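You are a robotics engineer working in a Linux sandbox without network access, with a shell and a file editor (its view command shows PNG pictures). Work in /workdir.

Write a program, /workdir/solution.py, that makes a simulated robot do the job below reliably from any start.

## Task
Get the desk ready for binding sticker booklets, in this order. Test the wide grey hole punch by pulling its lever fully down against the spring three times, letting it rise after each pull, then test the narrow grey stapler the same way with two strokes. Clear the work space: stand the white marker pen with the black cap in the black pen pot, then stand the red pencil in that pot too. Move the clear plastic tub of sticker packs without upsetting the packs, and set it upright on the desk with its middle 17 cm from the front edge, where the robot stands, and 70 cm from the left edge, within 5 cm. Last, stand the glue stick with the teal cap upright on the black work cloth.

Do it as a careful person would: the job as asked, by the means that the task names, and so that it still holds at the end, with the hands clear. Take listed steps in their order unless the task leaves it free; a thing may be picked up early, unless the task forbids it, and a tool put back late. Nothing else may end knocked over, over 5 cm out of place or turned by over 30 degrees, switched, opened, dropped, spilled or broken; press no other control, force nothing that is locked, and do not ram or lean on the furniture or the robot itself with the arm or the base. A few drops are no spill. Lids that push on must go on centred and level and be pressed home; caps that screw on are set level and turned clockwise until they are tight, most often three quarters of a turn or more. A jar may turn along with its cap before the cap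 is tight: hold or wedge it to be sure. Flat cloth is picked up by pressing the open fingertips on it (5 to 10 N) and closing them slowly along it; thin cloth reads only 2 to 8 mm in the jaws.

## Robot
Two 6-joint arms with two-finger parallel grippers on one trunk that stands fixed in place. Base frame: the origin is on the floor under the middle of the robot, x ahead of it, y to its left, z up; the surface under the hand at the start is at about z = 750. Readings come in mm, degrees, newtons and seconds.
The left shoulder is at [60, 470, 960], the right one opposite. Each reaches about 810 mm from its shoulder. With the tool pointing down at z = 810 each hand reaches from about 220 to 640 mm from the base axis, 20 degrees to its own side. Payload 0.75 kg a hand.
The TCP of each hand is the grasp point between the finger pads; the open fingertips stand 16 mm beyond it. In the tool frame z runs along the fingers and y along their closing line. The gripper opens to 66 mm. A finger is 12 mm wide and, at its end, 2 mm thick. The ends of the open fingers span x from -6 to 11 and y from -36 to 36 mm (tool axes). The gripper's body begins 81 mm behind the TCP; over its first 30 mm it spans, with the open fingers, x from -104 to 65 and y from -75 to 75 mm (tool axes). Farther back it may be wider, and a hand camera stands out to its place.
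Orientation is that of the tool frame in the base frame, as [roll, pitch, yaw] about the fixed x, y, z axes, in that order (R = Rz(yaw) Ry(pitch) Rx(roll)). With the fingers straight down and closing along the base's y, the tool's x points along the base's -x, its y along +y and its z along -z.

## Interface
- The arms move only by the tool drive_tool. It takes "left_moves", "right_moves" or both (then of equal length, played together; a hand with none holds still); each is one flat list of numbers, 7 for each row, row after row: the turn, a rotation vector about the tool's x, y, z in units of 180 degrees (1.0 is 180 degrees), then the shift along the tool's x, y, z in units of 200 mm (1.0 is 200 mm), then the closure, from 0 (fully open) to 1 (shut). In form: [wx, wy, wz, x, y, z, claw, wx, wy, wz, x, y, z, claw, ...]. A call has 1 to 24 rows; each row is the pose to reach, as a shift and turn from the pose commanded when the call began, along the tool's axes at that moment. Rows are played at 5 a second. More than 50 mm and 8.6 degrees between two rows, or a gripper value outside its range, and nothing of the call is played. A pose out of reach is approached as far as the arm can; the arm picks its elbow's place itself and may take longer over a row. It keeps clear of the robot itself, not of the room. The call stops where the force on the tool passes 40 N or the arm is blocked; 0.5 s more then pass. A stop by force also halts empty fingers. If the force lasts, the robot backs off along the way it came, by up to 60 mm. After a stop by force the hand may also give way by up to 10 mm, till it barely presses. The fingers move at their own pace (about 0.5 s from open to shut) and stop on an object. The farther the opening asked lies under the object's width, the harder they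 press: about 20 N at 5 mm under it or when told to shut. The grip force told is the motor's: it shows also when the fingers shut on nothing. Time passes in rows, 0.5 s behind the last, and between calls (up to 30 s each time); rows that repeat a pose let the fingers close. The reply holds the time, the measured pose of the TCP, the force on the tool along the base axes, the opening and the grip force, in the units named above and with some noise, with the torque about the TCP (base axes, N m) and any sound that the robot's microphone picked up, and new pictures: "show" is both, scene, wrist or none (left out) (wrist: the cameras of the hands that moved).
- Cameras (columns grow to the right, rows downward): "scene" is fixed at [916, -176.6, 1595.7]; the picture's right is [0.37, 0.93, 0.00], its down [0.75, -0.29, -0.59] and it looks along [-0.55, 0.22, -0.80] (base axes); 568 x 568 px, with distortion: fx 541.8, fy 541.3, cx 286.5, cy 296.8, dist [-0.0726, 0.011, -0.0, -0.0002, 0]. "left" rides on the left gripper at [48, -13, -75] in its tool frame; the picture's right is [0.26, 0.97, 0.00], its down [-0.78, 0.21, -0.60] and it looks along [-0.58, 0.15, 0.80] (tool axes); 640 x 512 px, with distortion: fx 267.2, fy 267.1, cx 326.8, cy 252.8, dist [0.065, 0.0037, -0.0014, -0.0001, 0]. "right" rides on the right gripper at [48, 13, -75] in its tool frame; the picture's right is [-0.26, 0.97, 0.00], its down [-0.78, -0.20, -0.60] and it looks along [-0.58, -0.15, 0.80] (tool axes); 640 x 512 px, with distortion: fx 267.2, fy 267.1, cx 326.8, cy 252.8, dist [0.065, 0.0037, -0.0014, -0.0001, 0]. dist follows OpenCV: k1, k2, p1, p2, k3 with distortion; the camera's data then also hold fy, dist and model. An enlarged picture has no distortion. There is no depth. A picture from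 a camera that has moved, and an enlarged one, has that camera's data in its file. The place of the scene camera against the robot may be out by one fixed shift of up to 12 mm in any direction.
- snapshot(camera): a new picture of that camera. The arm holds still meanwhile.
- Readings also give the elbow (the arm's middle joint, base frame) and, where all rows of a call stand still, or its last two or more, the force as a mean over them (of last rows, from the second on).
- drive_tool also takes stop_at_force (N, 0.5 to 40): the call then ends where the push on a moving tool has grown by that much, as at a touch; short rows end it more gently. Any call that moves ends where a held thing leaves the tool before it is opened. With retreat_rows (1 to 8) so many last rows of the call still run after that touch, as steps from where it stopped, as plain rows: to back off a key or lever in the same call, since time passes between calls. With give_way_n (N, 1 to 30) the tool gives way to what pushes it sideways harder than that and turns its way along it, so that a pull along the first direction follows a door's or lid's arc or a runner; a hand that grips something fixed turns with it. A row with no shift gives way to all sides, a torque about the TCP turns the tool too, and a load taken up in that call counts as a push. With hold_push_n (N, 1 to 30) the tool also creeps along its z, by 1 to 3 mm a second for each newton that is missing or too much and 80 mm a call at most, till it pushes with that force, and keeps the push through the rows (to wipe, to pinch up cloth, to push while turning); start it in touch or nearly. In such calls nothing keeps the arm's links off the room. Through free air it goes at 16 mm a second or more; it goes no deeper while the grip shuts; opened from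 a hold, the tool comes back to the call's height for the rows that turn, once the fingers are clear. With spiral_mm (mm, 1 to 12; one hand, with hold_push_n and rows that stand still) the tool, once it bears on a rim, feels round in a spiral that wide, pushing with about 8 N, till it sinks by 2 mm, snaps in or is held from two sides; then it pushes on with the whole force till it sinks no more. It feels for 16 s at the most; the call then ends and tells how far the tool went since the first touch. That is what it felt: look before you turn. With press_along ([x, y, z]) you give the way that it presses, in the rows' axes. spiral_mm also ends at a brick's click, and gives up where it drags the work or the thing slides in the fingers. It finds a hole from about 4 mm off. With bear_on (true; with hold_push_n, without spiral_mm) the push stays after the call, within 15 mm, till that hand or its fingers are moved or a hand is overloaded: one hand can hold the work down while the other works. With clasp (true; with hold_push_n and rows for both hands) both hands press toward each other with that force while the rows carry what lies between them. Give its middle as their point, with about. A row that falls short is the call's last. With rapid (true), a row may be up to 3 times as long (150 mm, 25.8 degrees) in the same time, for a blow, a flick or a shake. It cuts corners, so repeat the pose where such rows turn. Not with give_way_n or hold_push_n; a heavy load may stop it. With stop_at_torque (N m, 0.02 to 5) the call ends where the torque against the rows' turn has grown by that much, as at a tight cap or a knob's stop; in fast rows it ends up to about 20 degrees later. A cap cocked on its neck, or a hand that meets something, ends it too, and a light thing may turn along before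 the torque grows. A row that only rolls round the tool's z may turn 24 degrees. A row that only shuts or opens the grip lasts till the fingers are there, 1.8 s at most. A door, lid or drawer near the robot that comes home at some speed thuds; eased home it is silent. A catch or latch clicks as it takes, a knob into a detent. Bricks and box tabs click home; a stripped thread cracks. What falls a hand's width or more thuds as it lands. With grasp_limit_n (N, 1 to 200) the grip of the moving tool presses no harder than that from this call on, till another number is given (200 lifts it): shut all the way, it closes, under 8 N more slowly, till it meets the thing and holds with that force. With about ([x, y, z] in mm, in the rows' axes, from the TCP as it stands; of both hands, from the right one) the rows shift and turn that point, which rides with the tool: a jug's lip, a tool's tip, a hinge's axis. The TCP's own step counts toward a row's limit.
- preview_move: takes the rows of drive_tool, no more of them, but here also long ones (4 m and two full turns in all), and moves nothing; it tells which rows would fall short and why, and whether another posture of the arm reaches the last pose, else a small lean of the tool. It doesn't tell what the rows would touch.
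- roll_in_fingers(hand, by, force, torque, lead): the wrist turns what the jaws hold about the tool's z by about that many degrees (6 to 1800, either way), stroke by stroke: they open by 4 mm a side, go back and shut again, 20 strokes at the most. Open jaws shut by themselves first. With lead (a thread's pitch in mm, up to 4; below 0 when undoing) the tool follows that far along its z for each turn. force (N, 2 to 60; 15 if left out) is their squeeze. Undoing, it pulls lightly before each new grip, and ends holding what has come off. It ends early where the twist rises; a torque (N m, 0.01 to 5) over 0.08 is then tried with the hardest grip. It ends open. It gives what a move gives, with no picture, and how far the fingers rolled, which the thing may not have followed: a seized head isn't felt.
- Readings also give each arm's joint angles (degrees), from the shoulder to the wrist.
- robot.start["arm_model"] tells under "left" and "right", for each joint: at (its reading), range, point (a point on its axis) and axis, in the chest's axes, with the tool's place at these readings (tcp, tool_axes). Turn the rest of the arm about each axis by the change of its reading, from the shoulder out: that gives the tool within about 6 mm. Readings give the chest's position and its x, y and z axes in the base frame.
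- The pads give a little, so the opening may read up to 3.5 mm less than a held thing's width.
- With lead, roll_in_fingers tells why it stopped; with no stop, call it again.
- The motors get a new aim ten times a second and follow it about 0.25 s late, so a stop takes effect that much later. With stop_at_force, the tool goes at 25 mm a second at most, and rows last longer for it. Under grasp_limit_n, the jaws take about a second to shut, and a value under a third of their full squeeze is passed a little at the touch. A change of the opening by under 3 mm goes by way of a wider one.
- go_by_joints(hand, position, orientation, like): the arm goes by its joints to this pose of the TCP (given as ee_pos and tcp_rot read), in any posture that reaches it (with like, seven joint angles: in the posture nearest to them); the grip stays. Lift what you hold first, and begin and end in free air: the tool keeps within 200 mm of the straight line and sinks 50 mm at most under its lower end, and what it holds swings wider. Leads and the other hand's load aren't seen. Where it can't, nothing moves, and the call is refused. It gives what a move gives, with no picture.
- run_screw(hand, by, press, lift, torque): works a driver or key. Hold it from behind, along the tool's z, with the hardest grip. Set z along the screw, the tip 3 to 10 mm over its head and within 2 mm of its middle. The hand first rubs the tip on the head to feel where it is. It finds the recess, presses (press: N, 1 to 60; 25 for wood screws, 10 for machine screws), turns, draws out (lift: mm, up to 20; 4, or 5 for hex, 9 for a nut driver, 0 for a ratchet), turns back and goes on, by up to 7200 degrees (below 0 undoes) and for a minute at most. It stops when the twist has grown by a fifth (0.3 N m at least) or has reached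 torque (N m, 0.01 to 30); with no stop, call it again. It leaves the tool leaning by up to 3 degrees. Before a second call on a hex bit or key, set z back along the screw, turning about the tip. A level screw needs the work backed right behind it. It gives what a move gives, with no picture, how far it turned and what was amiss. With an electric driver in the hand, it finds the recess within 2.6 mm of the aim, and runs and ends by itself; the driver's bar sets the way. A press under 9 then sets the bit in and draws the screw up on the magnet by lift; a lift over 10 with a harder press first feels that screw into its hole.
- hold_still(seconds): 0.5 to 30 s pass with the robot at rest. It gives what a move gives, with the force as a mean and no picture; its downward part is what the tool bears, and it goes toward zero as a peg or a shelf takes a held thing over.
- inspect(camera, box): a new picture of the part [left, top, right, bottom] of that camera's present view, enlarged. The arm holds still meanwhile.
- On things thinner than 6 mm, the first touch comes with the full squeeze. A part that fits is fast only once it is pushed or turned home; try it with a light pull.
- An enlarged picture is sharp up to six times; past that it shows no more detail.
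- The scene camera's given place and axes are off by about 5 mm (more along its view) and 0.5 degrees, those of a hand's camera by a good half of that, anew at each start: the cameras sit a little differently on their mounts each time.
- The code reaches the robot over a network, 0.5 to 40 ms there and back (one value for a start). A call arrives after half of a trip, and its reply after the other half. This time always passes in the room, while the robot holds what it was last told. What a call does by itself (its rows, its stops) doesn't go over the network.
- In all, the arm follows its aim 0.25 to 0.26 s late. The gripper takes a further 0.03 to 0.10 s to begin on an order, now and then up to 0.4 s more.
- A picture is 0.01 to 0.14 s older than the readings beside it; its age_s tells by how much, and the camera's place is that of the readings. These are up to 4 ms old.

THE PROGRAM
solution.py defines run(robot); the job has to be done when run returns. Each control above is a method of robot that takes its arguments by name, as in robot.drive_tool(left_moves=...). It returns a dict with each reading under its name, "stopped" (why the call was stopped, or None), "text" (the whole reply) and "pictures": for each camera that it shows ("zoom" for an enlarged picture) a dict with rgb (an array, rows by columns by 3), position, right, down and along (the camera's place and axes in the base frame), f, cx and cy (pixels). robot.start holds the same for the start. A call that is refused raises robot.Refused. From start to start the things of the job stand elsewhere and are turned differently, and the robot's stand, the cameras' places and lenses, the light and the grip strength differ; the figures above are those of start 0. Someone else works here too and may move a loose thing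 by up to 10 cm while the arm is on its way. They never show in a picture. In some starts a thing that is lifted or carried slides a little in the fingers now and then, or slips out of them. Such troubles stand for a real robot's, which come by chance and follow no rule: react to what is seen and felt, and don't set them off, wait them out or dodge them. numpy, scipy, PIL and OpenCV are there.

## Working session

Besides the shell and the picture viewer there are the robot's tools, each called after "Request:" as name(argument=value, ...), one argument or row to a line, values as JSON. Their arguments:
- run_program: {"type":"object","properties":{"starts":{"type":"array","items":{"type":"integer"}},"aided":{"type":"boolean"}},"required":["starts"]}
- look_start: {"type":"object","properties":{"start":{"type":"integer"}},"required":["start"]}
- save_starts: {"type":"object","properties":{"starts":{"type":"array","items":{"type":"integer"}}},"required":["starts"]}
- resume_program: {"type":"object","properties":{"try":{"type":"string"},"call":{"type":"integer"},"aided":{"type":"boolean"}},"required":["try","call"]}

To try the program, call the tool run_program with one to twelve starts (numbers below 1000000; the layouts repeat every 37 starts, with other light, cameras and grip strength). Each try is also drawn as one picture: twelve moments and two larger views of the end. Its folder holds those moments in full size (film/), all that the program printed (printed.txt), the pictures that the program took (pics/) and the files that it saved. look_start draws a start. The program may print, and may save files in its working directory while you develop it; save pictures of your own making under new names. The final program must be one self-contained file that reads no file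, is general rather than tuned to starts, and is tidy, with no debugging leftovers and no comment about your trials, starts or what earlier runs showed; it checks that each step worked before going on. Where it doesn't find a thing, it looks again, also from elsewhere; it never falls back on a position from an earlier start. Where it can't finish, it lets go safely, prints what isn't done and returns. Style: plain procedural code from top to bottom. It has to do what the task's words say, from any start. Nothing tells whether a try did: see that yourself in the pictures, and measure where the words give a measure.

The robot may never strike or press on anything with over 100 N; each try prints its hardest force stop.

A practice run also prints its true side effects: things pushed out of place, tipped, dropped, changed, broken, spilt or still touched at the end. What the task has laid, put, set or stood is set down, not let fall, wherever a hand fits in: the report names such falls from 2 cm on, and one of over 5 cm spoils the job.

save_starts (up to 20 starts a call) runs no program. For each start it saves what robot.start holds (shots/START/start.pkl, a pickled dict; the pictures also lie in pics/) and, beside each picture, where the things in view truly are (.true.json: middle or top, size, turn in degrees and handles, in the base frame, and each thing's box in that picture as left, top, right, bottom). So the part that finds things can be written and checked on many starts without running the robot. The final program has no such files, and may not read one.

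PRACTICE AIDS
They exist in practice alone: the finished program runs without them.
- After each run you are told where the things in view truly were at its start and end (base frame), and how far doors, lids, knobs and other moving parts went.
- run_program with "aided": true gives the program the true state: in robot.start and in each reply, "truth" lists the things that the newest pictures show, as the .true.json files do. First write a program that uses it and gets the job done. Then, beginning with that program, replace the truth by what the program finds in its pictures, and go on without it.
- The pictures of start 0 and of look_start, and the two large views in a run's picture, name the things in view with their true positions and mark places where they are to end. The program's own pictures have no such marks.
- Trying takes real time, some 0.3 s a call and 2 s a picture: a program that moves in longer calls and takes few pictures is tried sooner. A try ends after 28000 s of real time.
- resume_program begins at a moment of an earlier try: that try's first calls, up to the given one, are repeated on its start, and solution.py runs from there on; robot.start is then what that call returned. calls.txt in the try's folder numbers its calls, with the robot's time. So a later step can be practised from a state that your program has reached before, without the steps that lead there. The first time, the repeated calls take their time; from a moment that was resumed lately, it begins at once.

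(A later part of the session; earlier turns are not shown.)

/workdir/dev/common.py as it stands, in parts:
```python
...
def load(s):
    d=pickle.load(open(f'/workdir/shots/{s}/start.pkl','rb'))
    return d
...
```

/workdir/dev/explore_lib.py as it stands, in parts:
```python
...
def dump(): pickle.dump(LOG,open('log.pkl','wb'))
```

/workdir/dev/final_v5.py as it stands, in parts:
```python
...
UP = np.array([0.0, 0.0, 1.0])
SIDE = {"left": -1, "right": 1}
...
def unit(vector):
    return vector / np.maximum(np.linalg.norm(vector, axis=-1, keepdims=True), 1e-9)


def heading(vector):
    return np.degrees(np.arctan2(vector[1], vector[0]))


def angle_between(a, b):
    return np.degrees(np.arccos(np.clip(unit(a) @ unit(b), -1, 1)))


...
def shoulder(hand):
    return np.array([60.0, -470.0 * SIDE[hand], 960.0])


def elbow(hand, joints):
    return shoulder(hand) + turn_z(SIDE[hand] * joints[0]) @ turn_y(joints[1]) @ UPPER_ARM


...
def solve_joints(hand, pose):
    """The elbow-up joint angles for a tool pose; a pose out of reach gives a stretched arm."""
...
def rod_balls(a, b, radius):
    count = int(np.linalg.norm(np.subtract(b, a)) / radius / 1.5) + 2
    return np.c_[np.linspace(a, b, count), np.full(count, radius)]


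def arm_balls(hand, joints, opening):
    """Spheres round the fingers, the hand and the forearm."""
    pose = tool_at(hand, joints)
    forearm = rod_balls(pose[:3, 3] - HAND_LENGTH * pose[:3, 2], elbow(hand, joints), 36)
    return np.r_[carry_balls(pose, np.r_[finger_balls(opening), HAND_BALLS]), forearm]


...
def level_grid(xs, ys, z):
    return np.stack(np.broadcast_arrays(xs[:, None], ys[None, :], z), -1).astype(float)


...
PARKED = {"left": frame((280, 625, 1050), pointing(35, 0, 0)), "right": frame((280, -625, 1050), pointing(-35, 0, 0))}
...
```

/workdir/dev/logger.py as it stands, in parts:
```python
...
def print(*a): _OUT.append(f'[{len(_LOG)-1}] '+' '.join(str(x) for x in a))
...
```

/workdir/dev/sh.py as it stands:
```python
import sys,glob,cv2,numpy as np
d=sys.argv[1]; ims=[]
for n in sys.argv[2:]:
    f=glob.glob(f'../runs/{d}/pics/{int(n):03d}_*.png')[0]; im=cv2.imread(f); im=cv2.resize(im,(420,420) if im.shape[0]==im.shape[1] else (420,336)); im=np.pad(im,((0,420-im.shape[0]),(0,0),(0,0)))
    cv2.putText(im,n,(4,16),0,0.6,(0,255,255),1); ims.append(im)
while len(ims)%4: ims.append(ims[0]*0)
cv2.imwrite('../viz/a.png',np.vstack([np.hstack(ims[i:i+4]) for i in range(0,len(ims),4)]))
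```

Request:
run_program(
  starts=[1037,1038,1039,1040,1041,1042],
)

```text
start 1037: the program ran to its end; ended at 564 s after 292 calls; force stops 0; side effects: none; picture: runs/063_start1037/film.png
truly, at the start (base frame, mm): hole punch lever middle [330.0, -110.0, 808.0], turned to -0.0 degrees (shut 0.0, open 16.0); stapler arm middle [360.0, 69.0, 791.0], turned to -0.0 degrees (shut 0.0, open 9.0); marker pen middle [438.0, 181.0, 759.0], turned 87.0 degrees; pen pot top [591.0, 324.0, 754.0], turned -83.0 degrees; pencil middle [342.0, 354.0, 754.0], turned -176.0 degrees; sticker tub middle [639.0, 77.0, 783.0], turned -135.0 degrees; desk front strip top [275.0, 50.0, 750.0], turned -90.0 degrees; glue stick middle [363.0, -256.0, 798.0], turned -128.0 degrees; work cloth middle [567.0, -239.0, 751.0]; hole punch middle [340.0, -110.0, 769.0], turned -90.0 degrees; stapler middle [360.0, 70.0, 766.0], turned -90.0 degrees; pencil middle [561.0, 336.0, 839.0], turned -21.0 degrees; pen middle [569.0, 306.0, 825.0], turned 37.0 degrees; pen middle [593.0, 296.0, 825.0], turned 99.0 degrees; pencil middle [621.0, 312.0, 839.0], turned 158.0 degrees; marker pen middle [591.0, 341.0, 821.0], turned 23.0 degrees
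truly, at the end (base frame, mm): hole punch lever middle [334.0, -110.0, 808.0], turned to -0.0 degrees (shut 0.0, open 16.0); stapler arm middle [360.0, 68.0, 791.0], turned to -0.0 degrees (shut 0.0, open 9.0); marker pen middle [595.0, 319.0, 821.0], turned -27.0 degrees; pen pot top [591.0, 324.0, 754.0], turned -83.0 degrees; pencil middle [611.0, 299.0, 839.0], turned 136.0 degrees; sticker tub middle [322.0, 251.0, 783.0], turned -158.0 degrees; desk front strip top [275.0, 50.0, 750.0], turned -90.0 degrees; glue stick middle [519.0, -274.0, 800.0], turned -127.0 degrees; work cloth middle [567.0, -239.0, 751.0]; pond sticker pack middle [311.0, 301.0, 772.0], turned -158.0 degrees; letter sheet middle [530.0, -815.0, 750.0]; lilac sticker pack middle [309.0, 300.0, 771.0], turned -158.0 degrees; moon sticker pack middle [336.0, 300.0, 773.0], turned -158.0 degrees; night sticker pack middle [309.0, 297.0, 771.0], turned -158.0 degrees; tulip sticker pack middle [308.0, 291.0, 774.0], turned -158.0 degrees; rosebud sticker pack middle [306.0, 287.0, 775.0], turned -158.0 degrees
truly, parts that move: hole punch lever turns from 0 (shut) to 16 (open) degrees: -0 at the start, -0 to 16 on the way, -0 at the end; stapler arm turns from 0 (shut) to 9 (open) degrees: -0 at the start, -0 to 9 on the way, -0 at the end; pen case lid turns from 0 (shut) to 115 (open) degrees: -0 at the start, -0 to -0 on the way, -0 at the end
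All done.

start 1038: the program ran to its end; ended at 528 s after 274 calls; force stops 0; side effects: none; picture: runs/063_start1038/film.png
truly, at the start (base frame, mm): hole punch lever middle [280.0, -60.0, 808.0], turned to -0.0 degrees (shut 0.0, open 16.0); stapler arm middle [310.0, 119.0, 791.0], turned to -0.0 degrees (shut 0.0, open 9.0); marker pen middle [394.0, 231.0, 759.0], turned -127.0 degrees; pen pot top [524.0, 505.0, 754.0], turned -117.0 degrees; pencil middle [252.0, 437.0, 754.0], turned -60.0 degrees; sticker tub middle [589.0, 127.0, 783.0], turned -135.0 degrees; desk front strip top [225.0, 100.0, 750.0], turned -90.0 degrees; glue stick middle [300.0, -161.0, 798.0], turned 135.0 degrees; work cloth middle [517.0, -189.0, 751.0]; hole punch middle [290.0, -60.0, 769.0], turned -90.0 degrees; stapler middle [310.0, 120.0, 766.0], turned -90.0 degrees; pen middle [496.0, 502.0, 825.0], turned 3.0 degrees; pen middle [510.0, 480.0, 825.0], turned 65.0 degrees; pencil middle [506.0, 531.0, 839.0], turned -55.0 degrees; pencil middle [542.0, 478.0, 839.0], turned 124.0 degrees; marker pen middle [534.0, 519.0, 821.0], turned -11.0 degrees
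truly, at the end (base frame, mm): hole punch lever middle [283.0, -59.0, 808.0], turned to -0.0 degrees (shut 0.0, open 16.0); stapler arm middle [310.0, 118.0, 791.0], turned to -0.0 degrees (shut 0.0, open 9.0); marker pen middle [525.0, 496.0, 821.0], turned 30.0 degrees; pen pot top [524.0, 505.0, 754.0], turned -117.0 degrees; pencil middle [497.0, 488.0, 840.0], turned -143.0 degrees; sticker tub middle [288.0, 303.0, 783.0], turned -178.0 degrees; desk front strip top [225.0, 100.0, 750.0], turned -90.0 degrees; glue stick middle [483.0, -220.0, 800.0], turned 135.0 degrees; work cloth middle [517.0, -189.0, 751.0]; pencil middle [506.0, 531.0, 839.0], turned -55.0 degrees; pen middle [496.0, 502.0, 824.0], turned 3.0 degrees; pen middle [510.0, 480.0, 825.0], turned 65.0 degrees; marker pen middle [534.0, 519.0, 821.0], turned -10.0 degrees; pencil middle [542.0, 478.0, 840.0], turned 122.0 degrees; pen middle [552.0, 506.0, 825.0], turned 179.0 degrees; pen pot middle [524.0, 505.0, 799.0], turned -117.0 degrees
truly, parts that move: hole punch lever turns from 0 (shut) to 16 (open) degrees: -0 at the start, -0 to 16 on the way, -0 at the end; stapler arm turns from 0 (shut) to 9 (open) degrees: -0 at the start, -0 to 9 on the way, -0 at the end; pen case lid turns from 0 (shut) to 115 (open) degrees: -0 at the start, -0 to -0 on the way, -0 at the end
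All done.

start 1039: the program ran to its end; ended at 537 s after 280 calls; force stops 0; side effects: none; picture: runs/063_start1039/film.png
truly, at the start (base frame, mm): hole punch lever middle [330.0, -110.0, 808.0], turned to -0.0 degrees (shut 0.0, open 16.0); stapler arm middle [360.0, 69.0, 791.0], turned to -0.0 degrees (shut 0.0, open 9.0); marker pen middle [418.0, 85.0, 759.0], turned -100.0 degrees; pen pot top [584.0, 277.0, 754.0], turned -154.0 degrees; pencil middle [301.0, 247.0, 754.0], turned -80.0 degrees; sticker tub middle [639.0, 77.0, 783.0], turned -135.0 degrees; desk front strip top [275.0, 50.0, 750.0], turned -90.0 degrees; glue stick middle [358.0, -255.0, 798.0], turned -15.0 degrees; work cloth middle [567.0, -239.0, 751.0]; hole punch middle [340.0, -110.0, 769.0], turned -90.0 degrees; stapler middle [360.0, 70.0, 766.0], turned -90.0 degrees; pen middle [558.0, 266.0, 825.0], turned 28.0 degrees; pen middle [560.0, 292.0, 825.0], turned -34.0 degrees; pencil middle [582.0, 245.0, 839.0], turned 87.0 degrees; pencil middle [586.0, 309.0, 839.0], turned -92.0 degrees; pen middle [607.0, 261.0, 825.0], turned 142.0 degrees
truly, at the end (base frame, mm): hole punch lever middle [332.0, -110.0, 808.0], turned to -0.0 degrees (shut 0.0, open 16.0); stapler arm middle [360.0, 68.0, 791.0], turned to -0.0 degrees (shut 0.0, open 9.0); marker pen middle [579.0, 271.0, 821.0], turned -10.0 degrees; pencil middle [552.0, 279.0, 839.0], turned -10.0 degrees; sticker tub middle [324.0, 249.0, 783.0], turned -152.0 degrees; desk front strip top [275.0, 50.0, 750.0], turned -90.0 degrees; glue stick middle [502.0, -246.0, 800.0], turned -19.0 degrees; work cloth middle [567.0, -239.0, 751.0]; index card middle [490.0, 840.0,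 751.0], turned -87.0 degrees; pond sticker pack middle [309.0, 299.0, 771.0], turned -152.0 degrees; moon sticker pack middle [335.0, 299.0, 774.0], turned -152.0 degrees; lilac sticker pack middle [307.0, 298.0, 770.0], turned -152.0 degrees; letter sheet middle [530.0, -815.0, 750.0]; night sticker pack middle [307.0, 295.0, 770.0], turned -152.0 degrees; tulip sticker pack middle [308.0, 288.0, 774.0], turned -152.0 degrees; rosebud sticker pack middle [306.0, 283.0, 775.0], turned -152.0 degrees
truly, parts that move: hole punch lever turns from 0 (shut) to 16 (open) degrees: -0 at the start, -0 to 16 on the way, -0 at the end; stapler arm turns from 0 (shut) to 9 (open) degrees: -0 at the start, -0 to 9 on the way, -0 at the end; pen case lid turns from 0 (shut) to 115 (open) degrees: -0 at the start, -0 to -0 on the way, -0 at the end
All done.

start 1040: the program ran to its end; ended at 547 s after 287 calls; force stops 0; side effects: none; picture: runs/063_start1040/film.png
truly, at the start (base frame, mm): hole punch lever middle [330.0, -110.0, 808.0], turned to -0.0 degrees (shut 0.0, open 16.0); stapler arm middle [360.0, 69.0, 791.0], turned to -0.0 degrees (shut 0.0, open 9.0); marker pen middle [449.0, 245.0, 759.0], turned -78.0 degrees; pen pot top [569.0, 400.0, 754.0], turned -98.0 degrees; pencil middle [244.0, 285.0, 754.0], turned 133.0 degrees; sticker tub middle [639.0, 77.0, 783.0], turned -135.0 degrees; desk front strip top [275.0, 50.0, 750.0], turned -90.0 degrees; glue stick middle [378.0, -215.0, 798.0], turned 40.0 degrees; work cloth middle [567.0, -239.0, 751.0]; pen middle [543.0, 388.0, 825.0], turned 22.0 degrees; pencil middle [544.0, 419.0, 839.0], turned -36.0 degrees; pen middle [564.0, 372.0, 825.0], turned 84.0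 degrees; pencil middle [594.0, 380.0, 839.0], turned 143.0 degrees; marker pen middle [574.0, 416.0, 821.0], turned 8.0 degrees; pen middle [596.0, 410.0, 825.0], turned -162.0 degrees; pen pot middle [569.0, 400.0, 799.0], turned -98.0 degrees
truly, at the end (base frame, mm): hole punch lever middle [332.0, -110.0, 808.0], turned to -0.0 degrees (shut 0.0, open 16.0); stapler arm middle [360.0, 68.0, 791.0], turned to -0.0 degrees (shut 0.0, open 9.0); marker pen middle [572.0, 395.0, 821.0], turned 21.0 degrees; pen pot top [569.0, 400.0, 754.0], turned -98.0 degrees; pencil middle [583.0, 372.0, 839.0], turned 113.0 degrees; sticker tub middle [324.0, 251.0, 783.0], turned -151.0 degrees; desk front strip top [275.0, 50.0, 750.0], turned -90.0 degrees; glue stick middle [521.0, -269.0, 800.0], turned 40.0 degrees; work cloth middle [567.0, -239.0, 751.0]; pencil middle [544.0, 419.0, 839.0], turned -36.0 degrees; pen middle [543.0, 388.0, 824.0], turned 22.0 degrees; letter sheet middle [530.0, -815.0, 750.0]; pond sticker pack middle [308.0, 300.0, 771.0], turned -151.0 degrees; moon sticker pack middle [334.0, 301.0, 774.0], turned -151.0 degrees; lilac sticker pack middle [307.0, 299.0, 770.0], turned -151.0 degrees; marker pen middle [574.0, 416.0, 821.0], turned 8.0 degrees
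truly, parts that move: hole punch lever turns from 0 (shut) to 16 (open) degrees: -0 at the start, -0 to 16 on the way, -0 at the end; stapler arm turns from 0 (shut) to 9 (open) degrees: -0 at the start, -0 to 9 on the way, -0 at the end; pen case lid turns from 0 (shut) to 115 (open) degrees: -0 at the start, -0 to -0 on the way, -0 at the end
All done.

start 1041: the program ran to its end; ended at 798 s after 429 calls; force stops 0; side effects: none; picture: runs/063_start1041/film.png
truly, at the start (base frame, mm): hole punch lever middle [280.0, -160.0, 808.0], turned to -0.0 degrees (shut 0.0, open 16.0); stapler arm middle [310.0, 19.0, 791.0], turned to -0.0 degrees (shut 0.0, open 9.0); marker pen middle [346.0, 199.0, 759.0], turned -114.0 degrees; pen pot top [495.0, 313.0, 754.0], turned 82.0 degrees; pencil middle [321.0, 325.0, 754.0], turned 4.0 degrees; sticker tub middle [589.0, 27.0, 783.0], turned -135.0 degrees; desk front strip top [225.0, 0.0, 750.0], turned -90.0 degrees; glue stick middle [340.0, -280.0, 798.0], turned 54.0 degrees; work cloth middle [517.0, -289.0, 751.0]; hole punch middle [290.0, -160.0, 769.0], turned -90.0 degrees; stapler middle [310.0, 20.0, 766.0], turned -90.0 degrees; pen middle [469.0, 303.0, 825.0], turned 18.0 degrees; pencil middle [470.0, 332.0, 839.0], turned -37.0 degrees; pencil middle [520.0, 294.0, 839.0], turned 144.0 degrees; marker pen middle [491.0, 297.0, 821.0], turned -172.0 degrees; pen middle [500.0, 341.0, 825.0], turned -96.0 degrees
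truly, at the end (base frame, mm): stapler arm middle [310.0, 18.0, 791.0], turned to -0.0 degrees (shut 0.0, open 9.0); marker pen middle [483.0, 300.0, 818.0], turned 115.0 degrees; pen pot top [495.0, 313.0, 754.0], turned 82.0 degrees; pencil middle [520.0, 293.0, 839.0], turned 163.0 degrees; sticker tub middle [291.0, 198.0, 783.0], turned -178.0 degrees; desk front strip top [225.0, 0.0, 750.0], turned -90.0 degrees; work cloth middle [517.0, -289.0, 751.0]; index card middle [440.0, 790.0, 751.0], turned -87.0 degrees; pen middle [485.0, 325.0, 815.0], turned 24.0 degrees; pencil middle [474.0, 309.0, 828.0], turned 40.0 degrees; letter sheet middle [480.0, -865.0, 750.0]; index card middle [560.0, 790.0, 751.0], turned -90.0 degrees; marker pen middle [505.0, 320.0, 818.0], turned -127.0 degrees; pencil middle [517.0, 315.0, 827.0], turned -129.0 degrees
truly, parts that move: hole punch lever turns from 0 (shut) to 16 (open) degrees: -0 at the start, -0 to 16 on the way, -0 at the end; stapler arm turns from 0 (shut) to 9 (open) degrees: -0 at the start, -0 to 9 on the way, -0 at the end; pen case lid turns from 0 (shut) to 115 (open) degrees: -0 at the start, -0 to -0 on the way, -0 at the end; resin lamp switch slides from 0 (shut) to 12 (open) mm: 0 at the start, 0 to 0 on the way, 0 at the end
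All done.

start 1042: the program ran to its end; ended at 582 s after 312 calls; force stops 0; side effects: none; picture: runs/063_start1042/film.png
truly, at the start (base frame, mm): hole punch lever middle [330.0, -310.0, 808.0], turned to -0.0 degrees (shut 0.0, open 16.0); stapler arm middle [360.0, -131.0, 791.0], turned to -0.0 degrees (shut 0.0, open 9.0); marker pen middle [468.0, -88.0, 759.0], turned 81.0 degrees; pen pot top [612.0, 134.0, 754.0], turned -88.0 degrees; pencil middle [318.0, 105.0, 754.0], turned 124.0 degrees; sticker tub middle [639.0, -123.0, 783.0], turned -135.0 degrees; desk front strip top [275.0, -150.0, 750.0], turned -90.0 degrees; glue stick middle [355.0, -410.0, 798.0], turned 153.0 degrees; work cloth middle [567.0, -439.0, 751.0]; hole punch middle [340.0, -310.0, 769.0], turned -90.0 degrees; pencil middle [584.0, 148.0, 839.0], turned -26.0 degrees; pen middle [588.0, 118.0, 825.0], turned 32.0 degrees; stapler middle [360.0, -130.0, 766.0], turned -90.0 degrees; pen middle [612.0, 106.0, 825.0], turned 94.0 degrees; marker pen middle [614.0, 151.0, 821.0], turned 19.0 degrees; pencil middle [640.0, 119.0, 839.0], turned 153.0 degrees
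truly, at the end (base frame, mm): hole punch lever middle [333.0, -310.0, 808.0], turned to -0.0 degrees (shut 0.0, open 16.0); stapler arm middle [360.0, -132.0, 791.0], turned to -0.0 degrees (shut 0.0, open 9.0); marker pen middle [621.0, 132.0, 821.0], turned -21.0 degrees; pen pot top [612.0, 134.0, 754.0], turned -88.0 degrees; pencil middle [596.0, 106.0, 840.0], turned -122.0 degrees; sticker tub middle [336.0, 54.0, 783.0], turned -25.0 degrees; desk front strip top [275.0, -150.0, 750.0], turned -90.0 degrees; glue stick middle [510.0, -428.0, 800.0], turned 150.0 degrees; work cloth middle [567.0, -439.0, 751.0]; index card middle [490.0, 640.0, 751.0], turned -87.0 degrees; hole punch middle [344.0, -310.0, 769.0], turned -90.0 degrees
truly, parts that move: hole punch lever turns from 0 (shut) to 16 (open) degrees: -0 at the start, -0 to 16 on the way, -0 at the end; stapler arm turns from 0 (shut) to 9 (open) degrees: -0 at the start, -0 to 9 on the way, -0 at the end; pen case lid turns from 0 (shut) to 115 (open) degrees: -0 at the start, -0 to -0 on the way, -0 at the end; print key slides from 0 (shut) to 2 (open) mm: -0 at the start, -0 to -0 on the way, -0 at the end; wax warmer switch slides from 0 (shut) to 12 (open) mm: 0 at the start, 0 to 0 on the way, 0 at the end
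All done.
```

```bash
cd /workdir/runs; tail -n 20 063_*/printed.txt; ls 063_start1041/pics | grep png | tr '\n' ' ' | sed 's/.png//g; s/_zoom/z/g; s/_left/l/g; s/_right/r/g; s/_scene/s/g'
```

```text
==> 063_start1037/printed.txt <==
All done.

==> 063_start1038/printed.txt <==
All done.

==> 063_start1039/printed.txt <==
All done.

==> 063_start1040/printed.txt <==
All done.

==> 063_start1041/printed.txt <==
All done.

==> 063_start1042/printed.txt <==
All done.
000l 000r 000s 007s 008s 012l 014l 017l 019l 022l 024l 027l 033r 035r 038r 040r 043r 045r 049s 050z 051z 052z 053z 054z 055z 056z 060r 061z 063r 064z 094s 095z 096z 097z 098z 099z 100z 101z 105l 106z 108l 109z 133s 134z 135z 136z 137z 138z 139z 144r 145z 146z 153l 154z 158l 159z 177l 178z 183l 184z 194r 195z 196z 200z 201z 203z 204z 208z 209z 219r 220z 221z 225s 226z 227z 228z 229z 230z 231z 234r 235z 236z 243l 244z 249l 250z 271l 272z 277l 278z 289r 290z 291z 294z 295z 297z 298z 300z 301z 311r 312z 313z 316s 317z 318z 319z 320z 321z 322s 323z 324s 328l 330l 332l 334l 336l 338l 341l 345r 347r 349r 351r 353r 356r 361l 362z 366l 367z 375l 376z 380l 381z 401s 402z 403s 404z 405z 406z 407z 408s 409s 413l 415l 417l 419l 421l 423l 425l 430r 432r 434r 436r 438r 440r 445r 446z 452r 453z 469r 470z 
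```

View /workdir/runs/063_start1041/film.png

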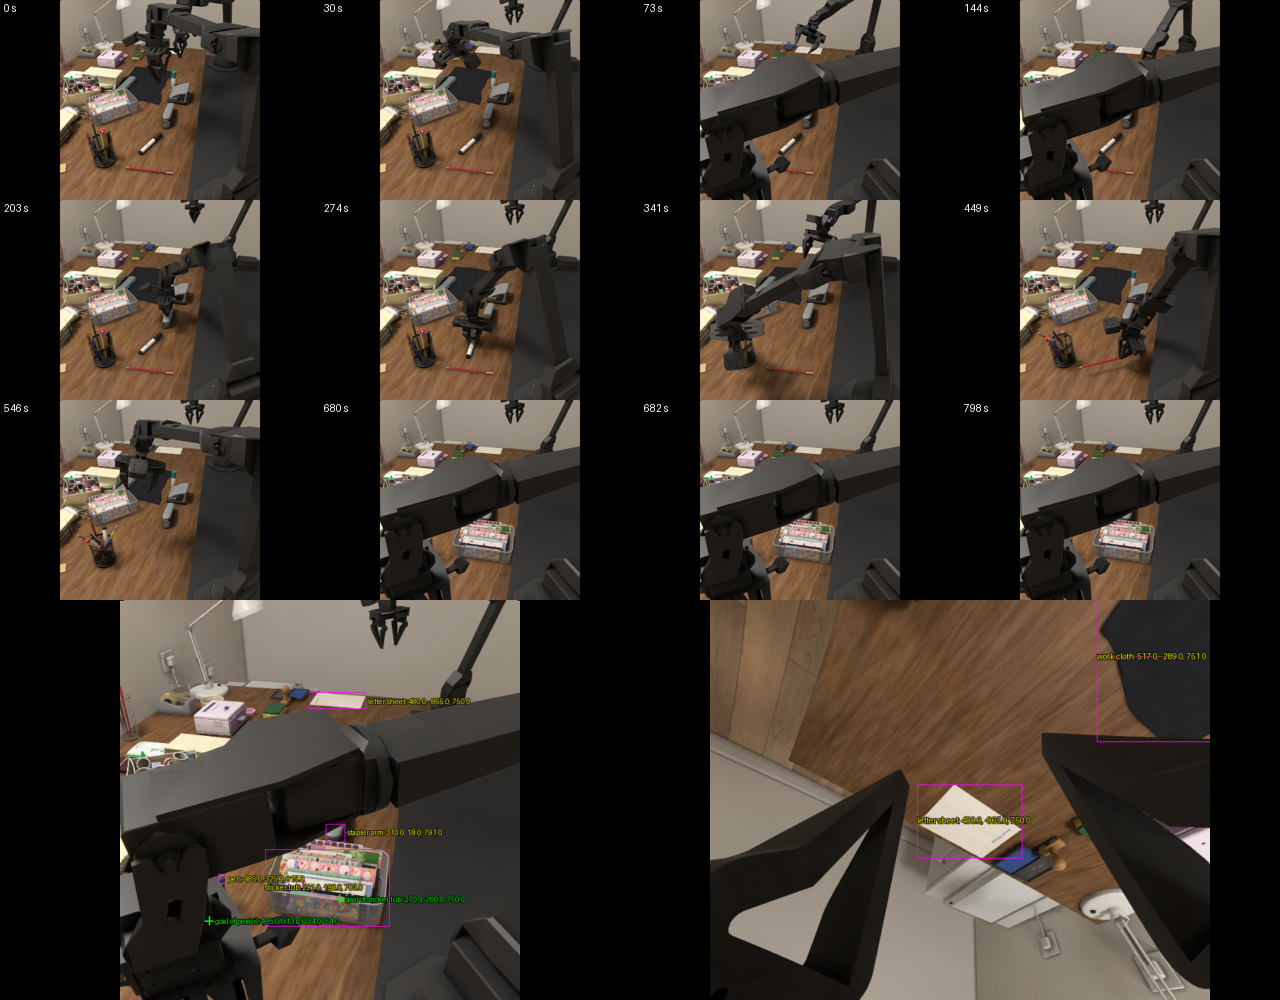

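```bash
cd /workdir/dev; python3 - <<'E'
import json,glob,numpy as np
S={}
for f in glob.glob('../shots/*/pics/*scene.json')+glob.glob('../runs/*/pics/000_scene.json'):
    j=json.load(open(f)); s=int(f.split('/')[2].split('start')[-1]); S[s]=(j['position'],j['along'],j.get('f'))
print(len(S))
P=np.array([v[0] for v in S.values()]); print(np.percentile(P,[0,5,25,50,75,95,100],axis=0).round())
for s,v in sorted(S.items(),key=lambda kv:kv[1][0][2])[:12]: print(s,np.round(v[0]),np.round(v[1],2),v[2])
print()
for s,v in sorted(S.items(),key=lambda kv:kv[1][0][0])[:8]: print(s,np.round(v[0]),np.round(v[1],2),v[2])
E
sed -n 1,60p parts/55_survey.py; python3 sh.py 063_start1041 469 470 195 196 208 209 220 221
```

```text
147
[[  173. -1005.  1340.]
 [  568.  -666.  1364.]
 [  757.  -423.  1431.]
 [  877.   -15.  1514.]
 [  961.   537.  1604.]
 [ 1108.   798.  1865.]
 [ 1155.  1024.  2179.]]
1029 [ 685. -669. 1340.] [-0.35  0.75 -0.56] 481.4
46 [ 562. -695. 1341.] [-0.22  0.79 -0.57] 461.3
133 [1115.  290. 1344.] [-0.77 -0.32 -0.55] 578.5
30 [1136. -164. 1348.] [-0.8   0.2  -0.56] 578.4
20 [ 962. -464. 1348.] [-0.63  0.53 -0.57] 568.2
1009 [ 340.  782. 1349.] [-0.01 -0.83 -0.56] 487.5
32 [ 570. -650. 1364.] [-0.19  0.77 -0.61] 579.1
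1041 [ 173.  746. 1364.] [ 0.18 -0.8  -0.58] 579.4
99 [ 534. -680. 1364.] [-0.19  0.78 -0.6 ] 456.7
1017 [ 792.  804. 1368.] [-0.43 -0.71 -0.56] 495.4
71 [ 733.  735. 1371.] [-0.4  -0.72 -0.56] 463.3
76 [ 926. -422. 1373.] [-0.63  0.53 -0.57] 503.9

1041 [ 173.  746. 1364.] [ 0.18 -0.8  -0.58] 579.4
94 [ 323.  820. 1409.] [ 0.03 -0.78 -0.62] 562.2
1009 [ 340.  782. 1349.] [-0.01 -0.83 -0.56] 487.5
143 [ 440.  857. 1415.] [-0.13 -0.76 -0.64] 522.8
1030 [ 481.  807. 1376.] [-0.12 -0.79 -0.59] 515.6
99 [ 534. -680. 1364.] [-0.19  0.78 -0.6 ] 456.7
46 [ 562. -695. 1341.] [-0.22  0.79 -0.57] 461.3
57 [ 566. -649. 1396.] [-0.23  0.74 -0.64] 460.0


# -------------------------------------------------------------------------------------------------- survey

PARKED = {"left": frame((280, 625, 1050), pointing(35, 0, 0)), "right": frame((280, -625, 1050), pointing(-35, 0, 0))}
# Tool poses to look from: the position, then the fingers' azimuth, lean and roll.
LOOKOUTS = {
    "left": [((330, 470, 1040), (80, 55, 155)), ((520, 330, 1060), (0, 45, 165)), ((470, 60, 1040), (-45, 40, 155)),
             ((330, 330, 980), (-30, 10, 110)), ((340, 130, 1000), (-45, 20, 0)), ((330, 330, 980), (0, 0, 0)),
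             ((380, 200, 1000), (0, 10, -100))],
    "right": [((350, -330, 980), (0, 0, -90)), ((400, -300, 1000), (10, 20, 0)), ((300, -200, 960), (50, 0, 0)),
              ((330, -120, 980), (45, 10, 100)), ((380, -150, 1030), (70, 55, 160)),
              ((480, -300, 1040), (20, 45, 150))]}
CORNER_LOOKOUTS = [((380, 200, 1000), (0, 10, -100)), ((330, 400, 1000), (10, 15, -80)),
                   ((300, 600, 1000), (20, 15, -80))]
ON_DESK = ["hole punch", "stapler", "marker", "pencil", "pen pot", "tub", "glue stick"]


def park(job, *hands):
    for hand in hands:
        if np.linalg.norm(difference(true_pose(job, hand), PARKED[hand])[1]) > 30:
            travel(job, hand, PARKED[hand])


def look_round(job, rise=0):
    """A scene picture with the arms out of the way, and the pictures that the hands take on a round each."""
    job["keep_out"].append(UNSURVEYED)
    try:
        park(job, *SIDE)
        views = [look(job, "scene")]
        for hand in SIDE:
            open_fingers(job, hand)
            for position, orientation in LOOKOUTS[hand]:
                travel(job, hand, frame(position + rise * UP, pointing(*orientation)))
                views.append(look(job, hand))
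            park(job, hand)
    finally:
        job["keep_out"].pop()
    return views


def find_tub_goal(job, views):
    """Where the tub is to stand, measured from the front left corner of the desk."""
    outward = [view for view in views if view["camera"] == "left" and view["eye"][1, 2] > 0.4]
    corner = best_fit(outward, KINDS["desk corner"], (150, 900), (200, 330)) if outward else None
    for position, orientation in CORNER_LOOKOUTS:
        if corner is None:
            travel(job, "left", frame(position, pointing(*orientation)))
            corner = best_fit([look(job, "left")], KINDS["desk corner"], (150, 900), (200, 330))
    if corner is None:
        raise RuntimeError("the desk's edges were not found")
    return corner[:3, 3] + [170, -700, 0]


def survey(job):
    """Calibrate the arms and the cameras, find the things and measure the desk."""
    views = look_round(job)
    if not calibrate(job, views[0], views[1:]):
        views += look_round(job, 30)[1:]
        if not calibrate(job, views[0], views[1:]):
```

View /workdir/viz/a.png

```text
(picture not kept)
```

```bash
cd /workdir/dev; cmp ../solution.py final_v5.py && echo "solution = v5"; sed -n 1,30p parts/10_geometry.py; sed -n 86,141p parts/10_geometry.py; grep -n "PARKED\|park(" parts/*.py
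```

```text
solution = v5
"""Get the desk ready for binding sticker booklets.

The arms' readings and the cameras' places are first calibrated against each other by the grain of the desk.
Every thing is then found by fitting a small colour model to the pictures, just before it is handled, and every
step is checked before the next one begins. Lengths are in mm, angles in degrees, poses are 4 x 4 matrices.
"""
from functools import partial
from itertools import product

import cv2
import numpy as np
from scipy.ndimage import grey_erosion, uniform_filter1d
from scipy.optimize import least_squares
from scipy.spatial.distance import cdist
from scipy.spatial.transform import Rotation

DESK = 750.0
UP = np.array([0.0, 0.0, 1.0])
SIDE = {"left": -1, "right": 1}
OTHER = {"left": "right", "right": "left"}
UPPER_ARM = np.array([60.0, 0.0, 300.0])
FOREARM = 300.0
HAND_LENGTH = 199.6
FULL_OPENING = 66.0
JOINT_LOW = np.array([-120, -95, 8, -168, 10, -169])
JOINT_HIGH = np.array([120, 65, 168, 168, 120, 169])
STRETCHED = 58.0


# ------------------------------------------------------------------------------------------------ geometry
def pointing(azimuth, lean, roll):
    """Tool axes with the fingers leaning from straight down toward the azimuth."""
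    return turn_z(azimuth) @ turn_y(180 - lean) @ turn_z(roll)


def shoulder(hand):
    return np.array([60.0, -470.0 * SIDE[hand], 960.0])


def elbow(hand, joints):
    return shoulder(hand) + turn_z(SIDE[hand] * joints[0]) @ turn_y(joints[1]) @ UPPER_ARM


def tool_at(hand, joints):
    side = SIDE[hand]
    forearm = turn_z(side * joints[0]) @ turn_y(joints[1] + joints[2])
    axes = forearm @ turn_z(side * joints[3]) @ turn_y(joints[4]) @ turn_z(side * joints[5])
    return frame(elbow(hand, joints) + FOREARM * forearm[:, 2] + HAND_LENGTH * axes[:, 2], axes)


def solve_joints(hand, pose):
    """The elbow-up joint angles for a tool pose; a pose out of reach gives a stretched arm."""
    side, upper = SIDE[hand], np.linalg.norm(UPPER_ARM)
    wrist = pose[:3, 3] - HAND_LENGTH * pose[:3, 2] - shoulder(hand)
    reach = np.clip(np.linalg.norm(wrist), 20, upper + FOREARM - 1e-6)
    bend = np.degrees(np.arccos((reach ** 2 - upper ** 2 - FOREARM ** 2) / (2 * upper * FOREARM)))
    rise = np.degrees(np.arccos((reach ** 2 + upper ** 2 - FOREARM ** 2) / (2 * upper * reach)))
    pitch = heading([wrist[2], np.hypot(wrist[0], wrist[1])]) - rise
    crank = heading(UPPER_ARM[[2, 0]])
    rest = (turn_z(heading(wrist)) @ turn_y(pitch + bend)).T @ pose[:3, :3]
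    return np.array([side * heading(wrist), pitch - crank, bend + crank, side * heading(rest[:2, 2]),
                     np.degrees(np.arccos(np.clip(rest[2, 2], -1, 1))), side * heading([-rest[2, 0], rest[2, 1]])])


def reach_joints(hand, pose):
    """The joint angles for a pose that lies well within the arm's range, or None."""
    joints = solve_joints(hand, pose)
    usable = (joints > JOINT_LOW).all() and (joints < JOINT_HIGH).all() and joints[2] > 28
    return joints if usable else None


def straight_way(hand, poses, step=20.0):
    """The joint angles along straight lines through the poses, or None where the arm cannot follow them."""
    way = [solve_joints(hand, poses[0])]
    for a, b in zip(poses, poses[1:]):
        for pose in between(a, b, step, step / 4):
            joints = reach_joints(hand, pose)
            if joints is None or np.abs(joints - way[-1]).max() > 30:
                return None
            way.append(joints)
    return way


def joint_way(a, b):
    count = int(np.abs((b - a) / [3, 3, 3, 6, 6, 7]).max()) + 1
    return [a + (b - a) * k / count for k in range(count + 1)]
parts/55_survey.py:5:PARKED = {"left": frame((280, 625, 1050), pointing(35, 0, 0)), "right": frame((280, -625, 1050), pointing(-35, 0, 0))}
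parts/55_survey.py:19:def park(job, *hands):
parts/55_survey.py:21:        if np.linalg.norm(difference(true_pose(job, hand), PARKED[hand])[1]) > 30:
parts/55_survey.py:22:            travel(job, hand, PARKED[hand])
parts/55_survey.py:29:        park(job, *SIDE)
parts/55_survey.py:36:            park(job, hand)
parts/55_survey.py:87:    park(job, *SIDE)
parts/55_survey.py:131:        park(job, OTHER[hand])
parts/65_holding.py:111:    park(job, *SIDE)
parts/70_rods.py:345:    park(job, OTHER[watcher])
parts/80_tub.py:161:    park(job, OTHER[hand])
parts/80_tub.py:177:    park(job, *SIDE)
parts/85_glue.py:19:    park(job, *SIDE)
```

```bash
cd /workdir/dev; cat > t92.py <<'E'
import json,glob,numpy as np,pickle
G={}; exec(open('final_v5.py').read(),G); globals().update({k:v for k,v in G.items() if not k.startswith('__')})
S={}
for f in glob.glob('../shots/*/pics/*scene.json')+glob.glob('../runs/*/pics/000_scene.json'):
    j=json.load(open(f)); s=int(f.split('/')[2].split('start')[-1]); S[s]=(np.array(j['position']),np.array(j['along']))
pickle.dump(S,open('cams.pkl','wb'))
def hidden(eye,hand,pose,pts):
    q=solve_joints(hand,pose); b=np.r_[arm_balls(hand,q,66),rod_balls(shoulder(hand),elbow(hand,q),36)]
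    d=unit(pts-eye); r=b[:,:3]-eye
    return (np.linalg.norm(np.cross(d[:,None],r[None]),axis=-1)<1.2*b[:,3]+2).any(1).mean()
R=[]
for s,(e,a) in S.items():
    c=e+a*(750-e[2])/a[2]
    pts=level_grid(np.arange(200,700,25),np.arange(-400,520,25),800).reshape(-1,3)
    R.append((max(hidden(e,h,PARKED[h],pts) for h in SIDE),s,e.round(),c.round(),round(heading(e-c)),round(np.linalg.norm(e-c)),round(90-angle_between(e-c,UP))))
for r in sorted(R,key=lambda r:-r[0])[:14]: print(*r)
for k in(4,5,6): print(np.percentile([r[k] for r in R],[0,2,10,25,50,75,90,98,100]))
print(np.percentile([r[3] for r in R],[0,50,100],axis=0))
E
python3 t92.py
```

```text
0.9094594594594595 1041 [ 173.  746. 1364.] [ 369. -103.  750.] 103 1066 35
0.27297297297297296 94 [ 323.  820. 1409.] [358. -11. 750.] 92 1061 38
0.25135135135135134 1009 [ 340.  782. 1349.] [324. -96. 750.] 89 1063 34
0.06351351351351352 143 [ 440.  857. 1415.] [302.  66. 750.] 80 1043 40
0.016216216216216217 1030 [ 481.  807. 1376.] [352. -30. 750.] 81 1054 36
0.0 3 [ 972.   62. 1575.] [365. -29. 750.] 9 1028 53
0.0 83 [ 806.  393. 1619.] [294. -43. 750.] 40 1099 52
0.0 84 [ 823. -332. 1575.] [328.  72. 750.] -39 1043 52
0.0 75 [1033. -271. 1443.] [331.  55. 750.] -25 1039 42
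0.0 56 [ 830.  605. 1501.] [311.  29. 750.] 48 1080 44
0.0 87 [ 850. -281. 1577.] [309.  28. 750.] -30 1035 53
0.0 64 [ 737.  594. 1554.] [363.  15. 750.] 57 1059 49
0.0 69 [ 672.  785. 1426.] [315.  38. 750.] 64 1069 39
0.0 54 [ 768. -436. 1527.] [336. 134. 750.] -53 1056 47
[-76.   -75.   -54.   -38.    -3.    46.    61.4   81.64 103.  ]
[ 995.   1004.52 1032.   1046.5  1069.   1098.   1426.4  1474.08 1808.  ]
[33.  34.  37.  39.  45.  51.  53.4 56.  57. ]
[[ 202. -199.  750.]
 [ 318.   27.  750.]
 [ 449.  158.  750.]]
```

```bash
cd /workdir/dev; python3 - <<'E'
import json,glob,numpy as np,cv2
ims=[]
for d in sorted(glob.glob('../runs/0[3-6]*'))[::-1]:
    try: e=np.array(json.load(open(d+'/pics/000_scene.json'))['position'])
    except Exception: continue
    best=None
    for f in glob.glob(d+'/pics/*_left.json')+glob.glob(d+'/pics/*_right.json'):
        j=json.load(open(f)); r=e-np.array(j['position']); z=r@j['along']
        if z<50: continue
        u,v=j['cx']+j['f']*(r@j['right'])/z,j['cy']+j['f']*(r@j['down'])/z
        c=abs(u-320)/150+abs(v-330)/200
        if 230<u<420 and 20<v<490 and (best is None or c<best[0]): best=(c,f,u,v)
    if best:
        im=cv2.imread(best[1][:-4]+'png'); cv2.circle(im,(int(best[2]),int(best[3])),30,(0,255,255),1); ims.append(im); print(best,e)
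    if len(ims)==2: break
ims+= [cv2.imread('../runs/063_start1041/pics/%s_left.png'%n) for n in('012','027')]
while len(ims)<4: ims.append(ims[0]*0)
cv2.imwrite('../viz/a.png',np.vstack([np.hstack(ims[:2]),np.hstack(ims[2:4])]))
E
```

```text
(np.float64(0.9037375604176623), '../runs/055_start33/pics/125_right.json', np.float64(287.8248658599673), np.float64(467.8473332301555)) [ 873.3  653.2 1400.9]
(np.float64(0.8943847496336522), '../runs/054_start33/pics/143_right.json', np.float64(291.4599124745474), np.float64(470.8234998927937)) [ 873.3  653.2 1400.9]
```

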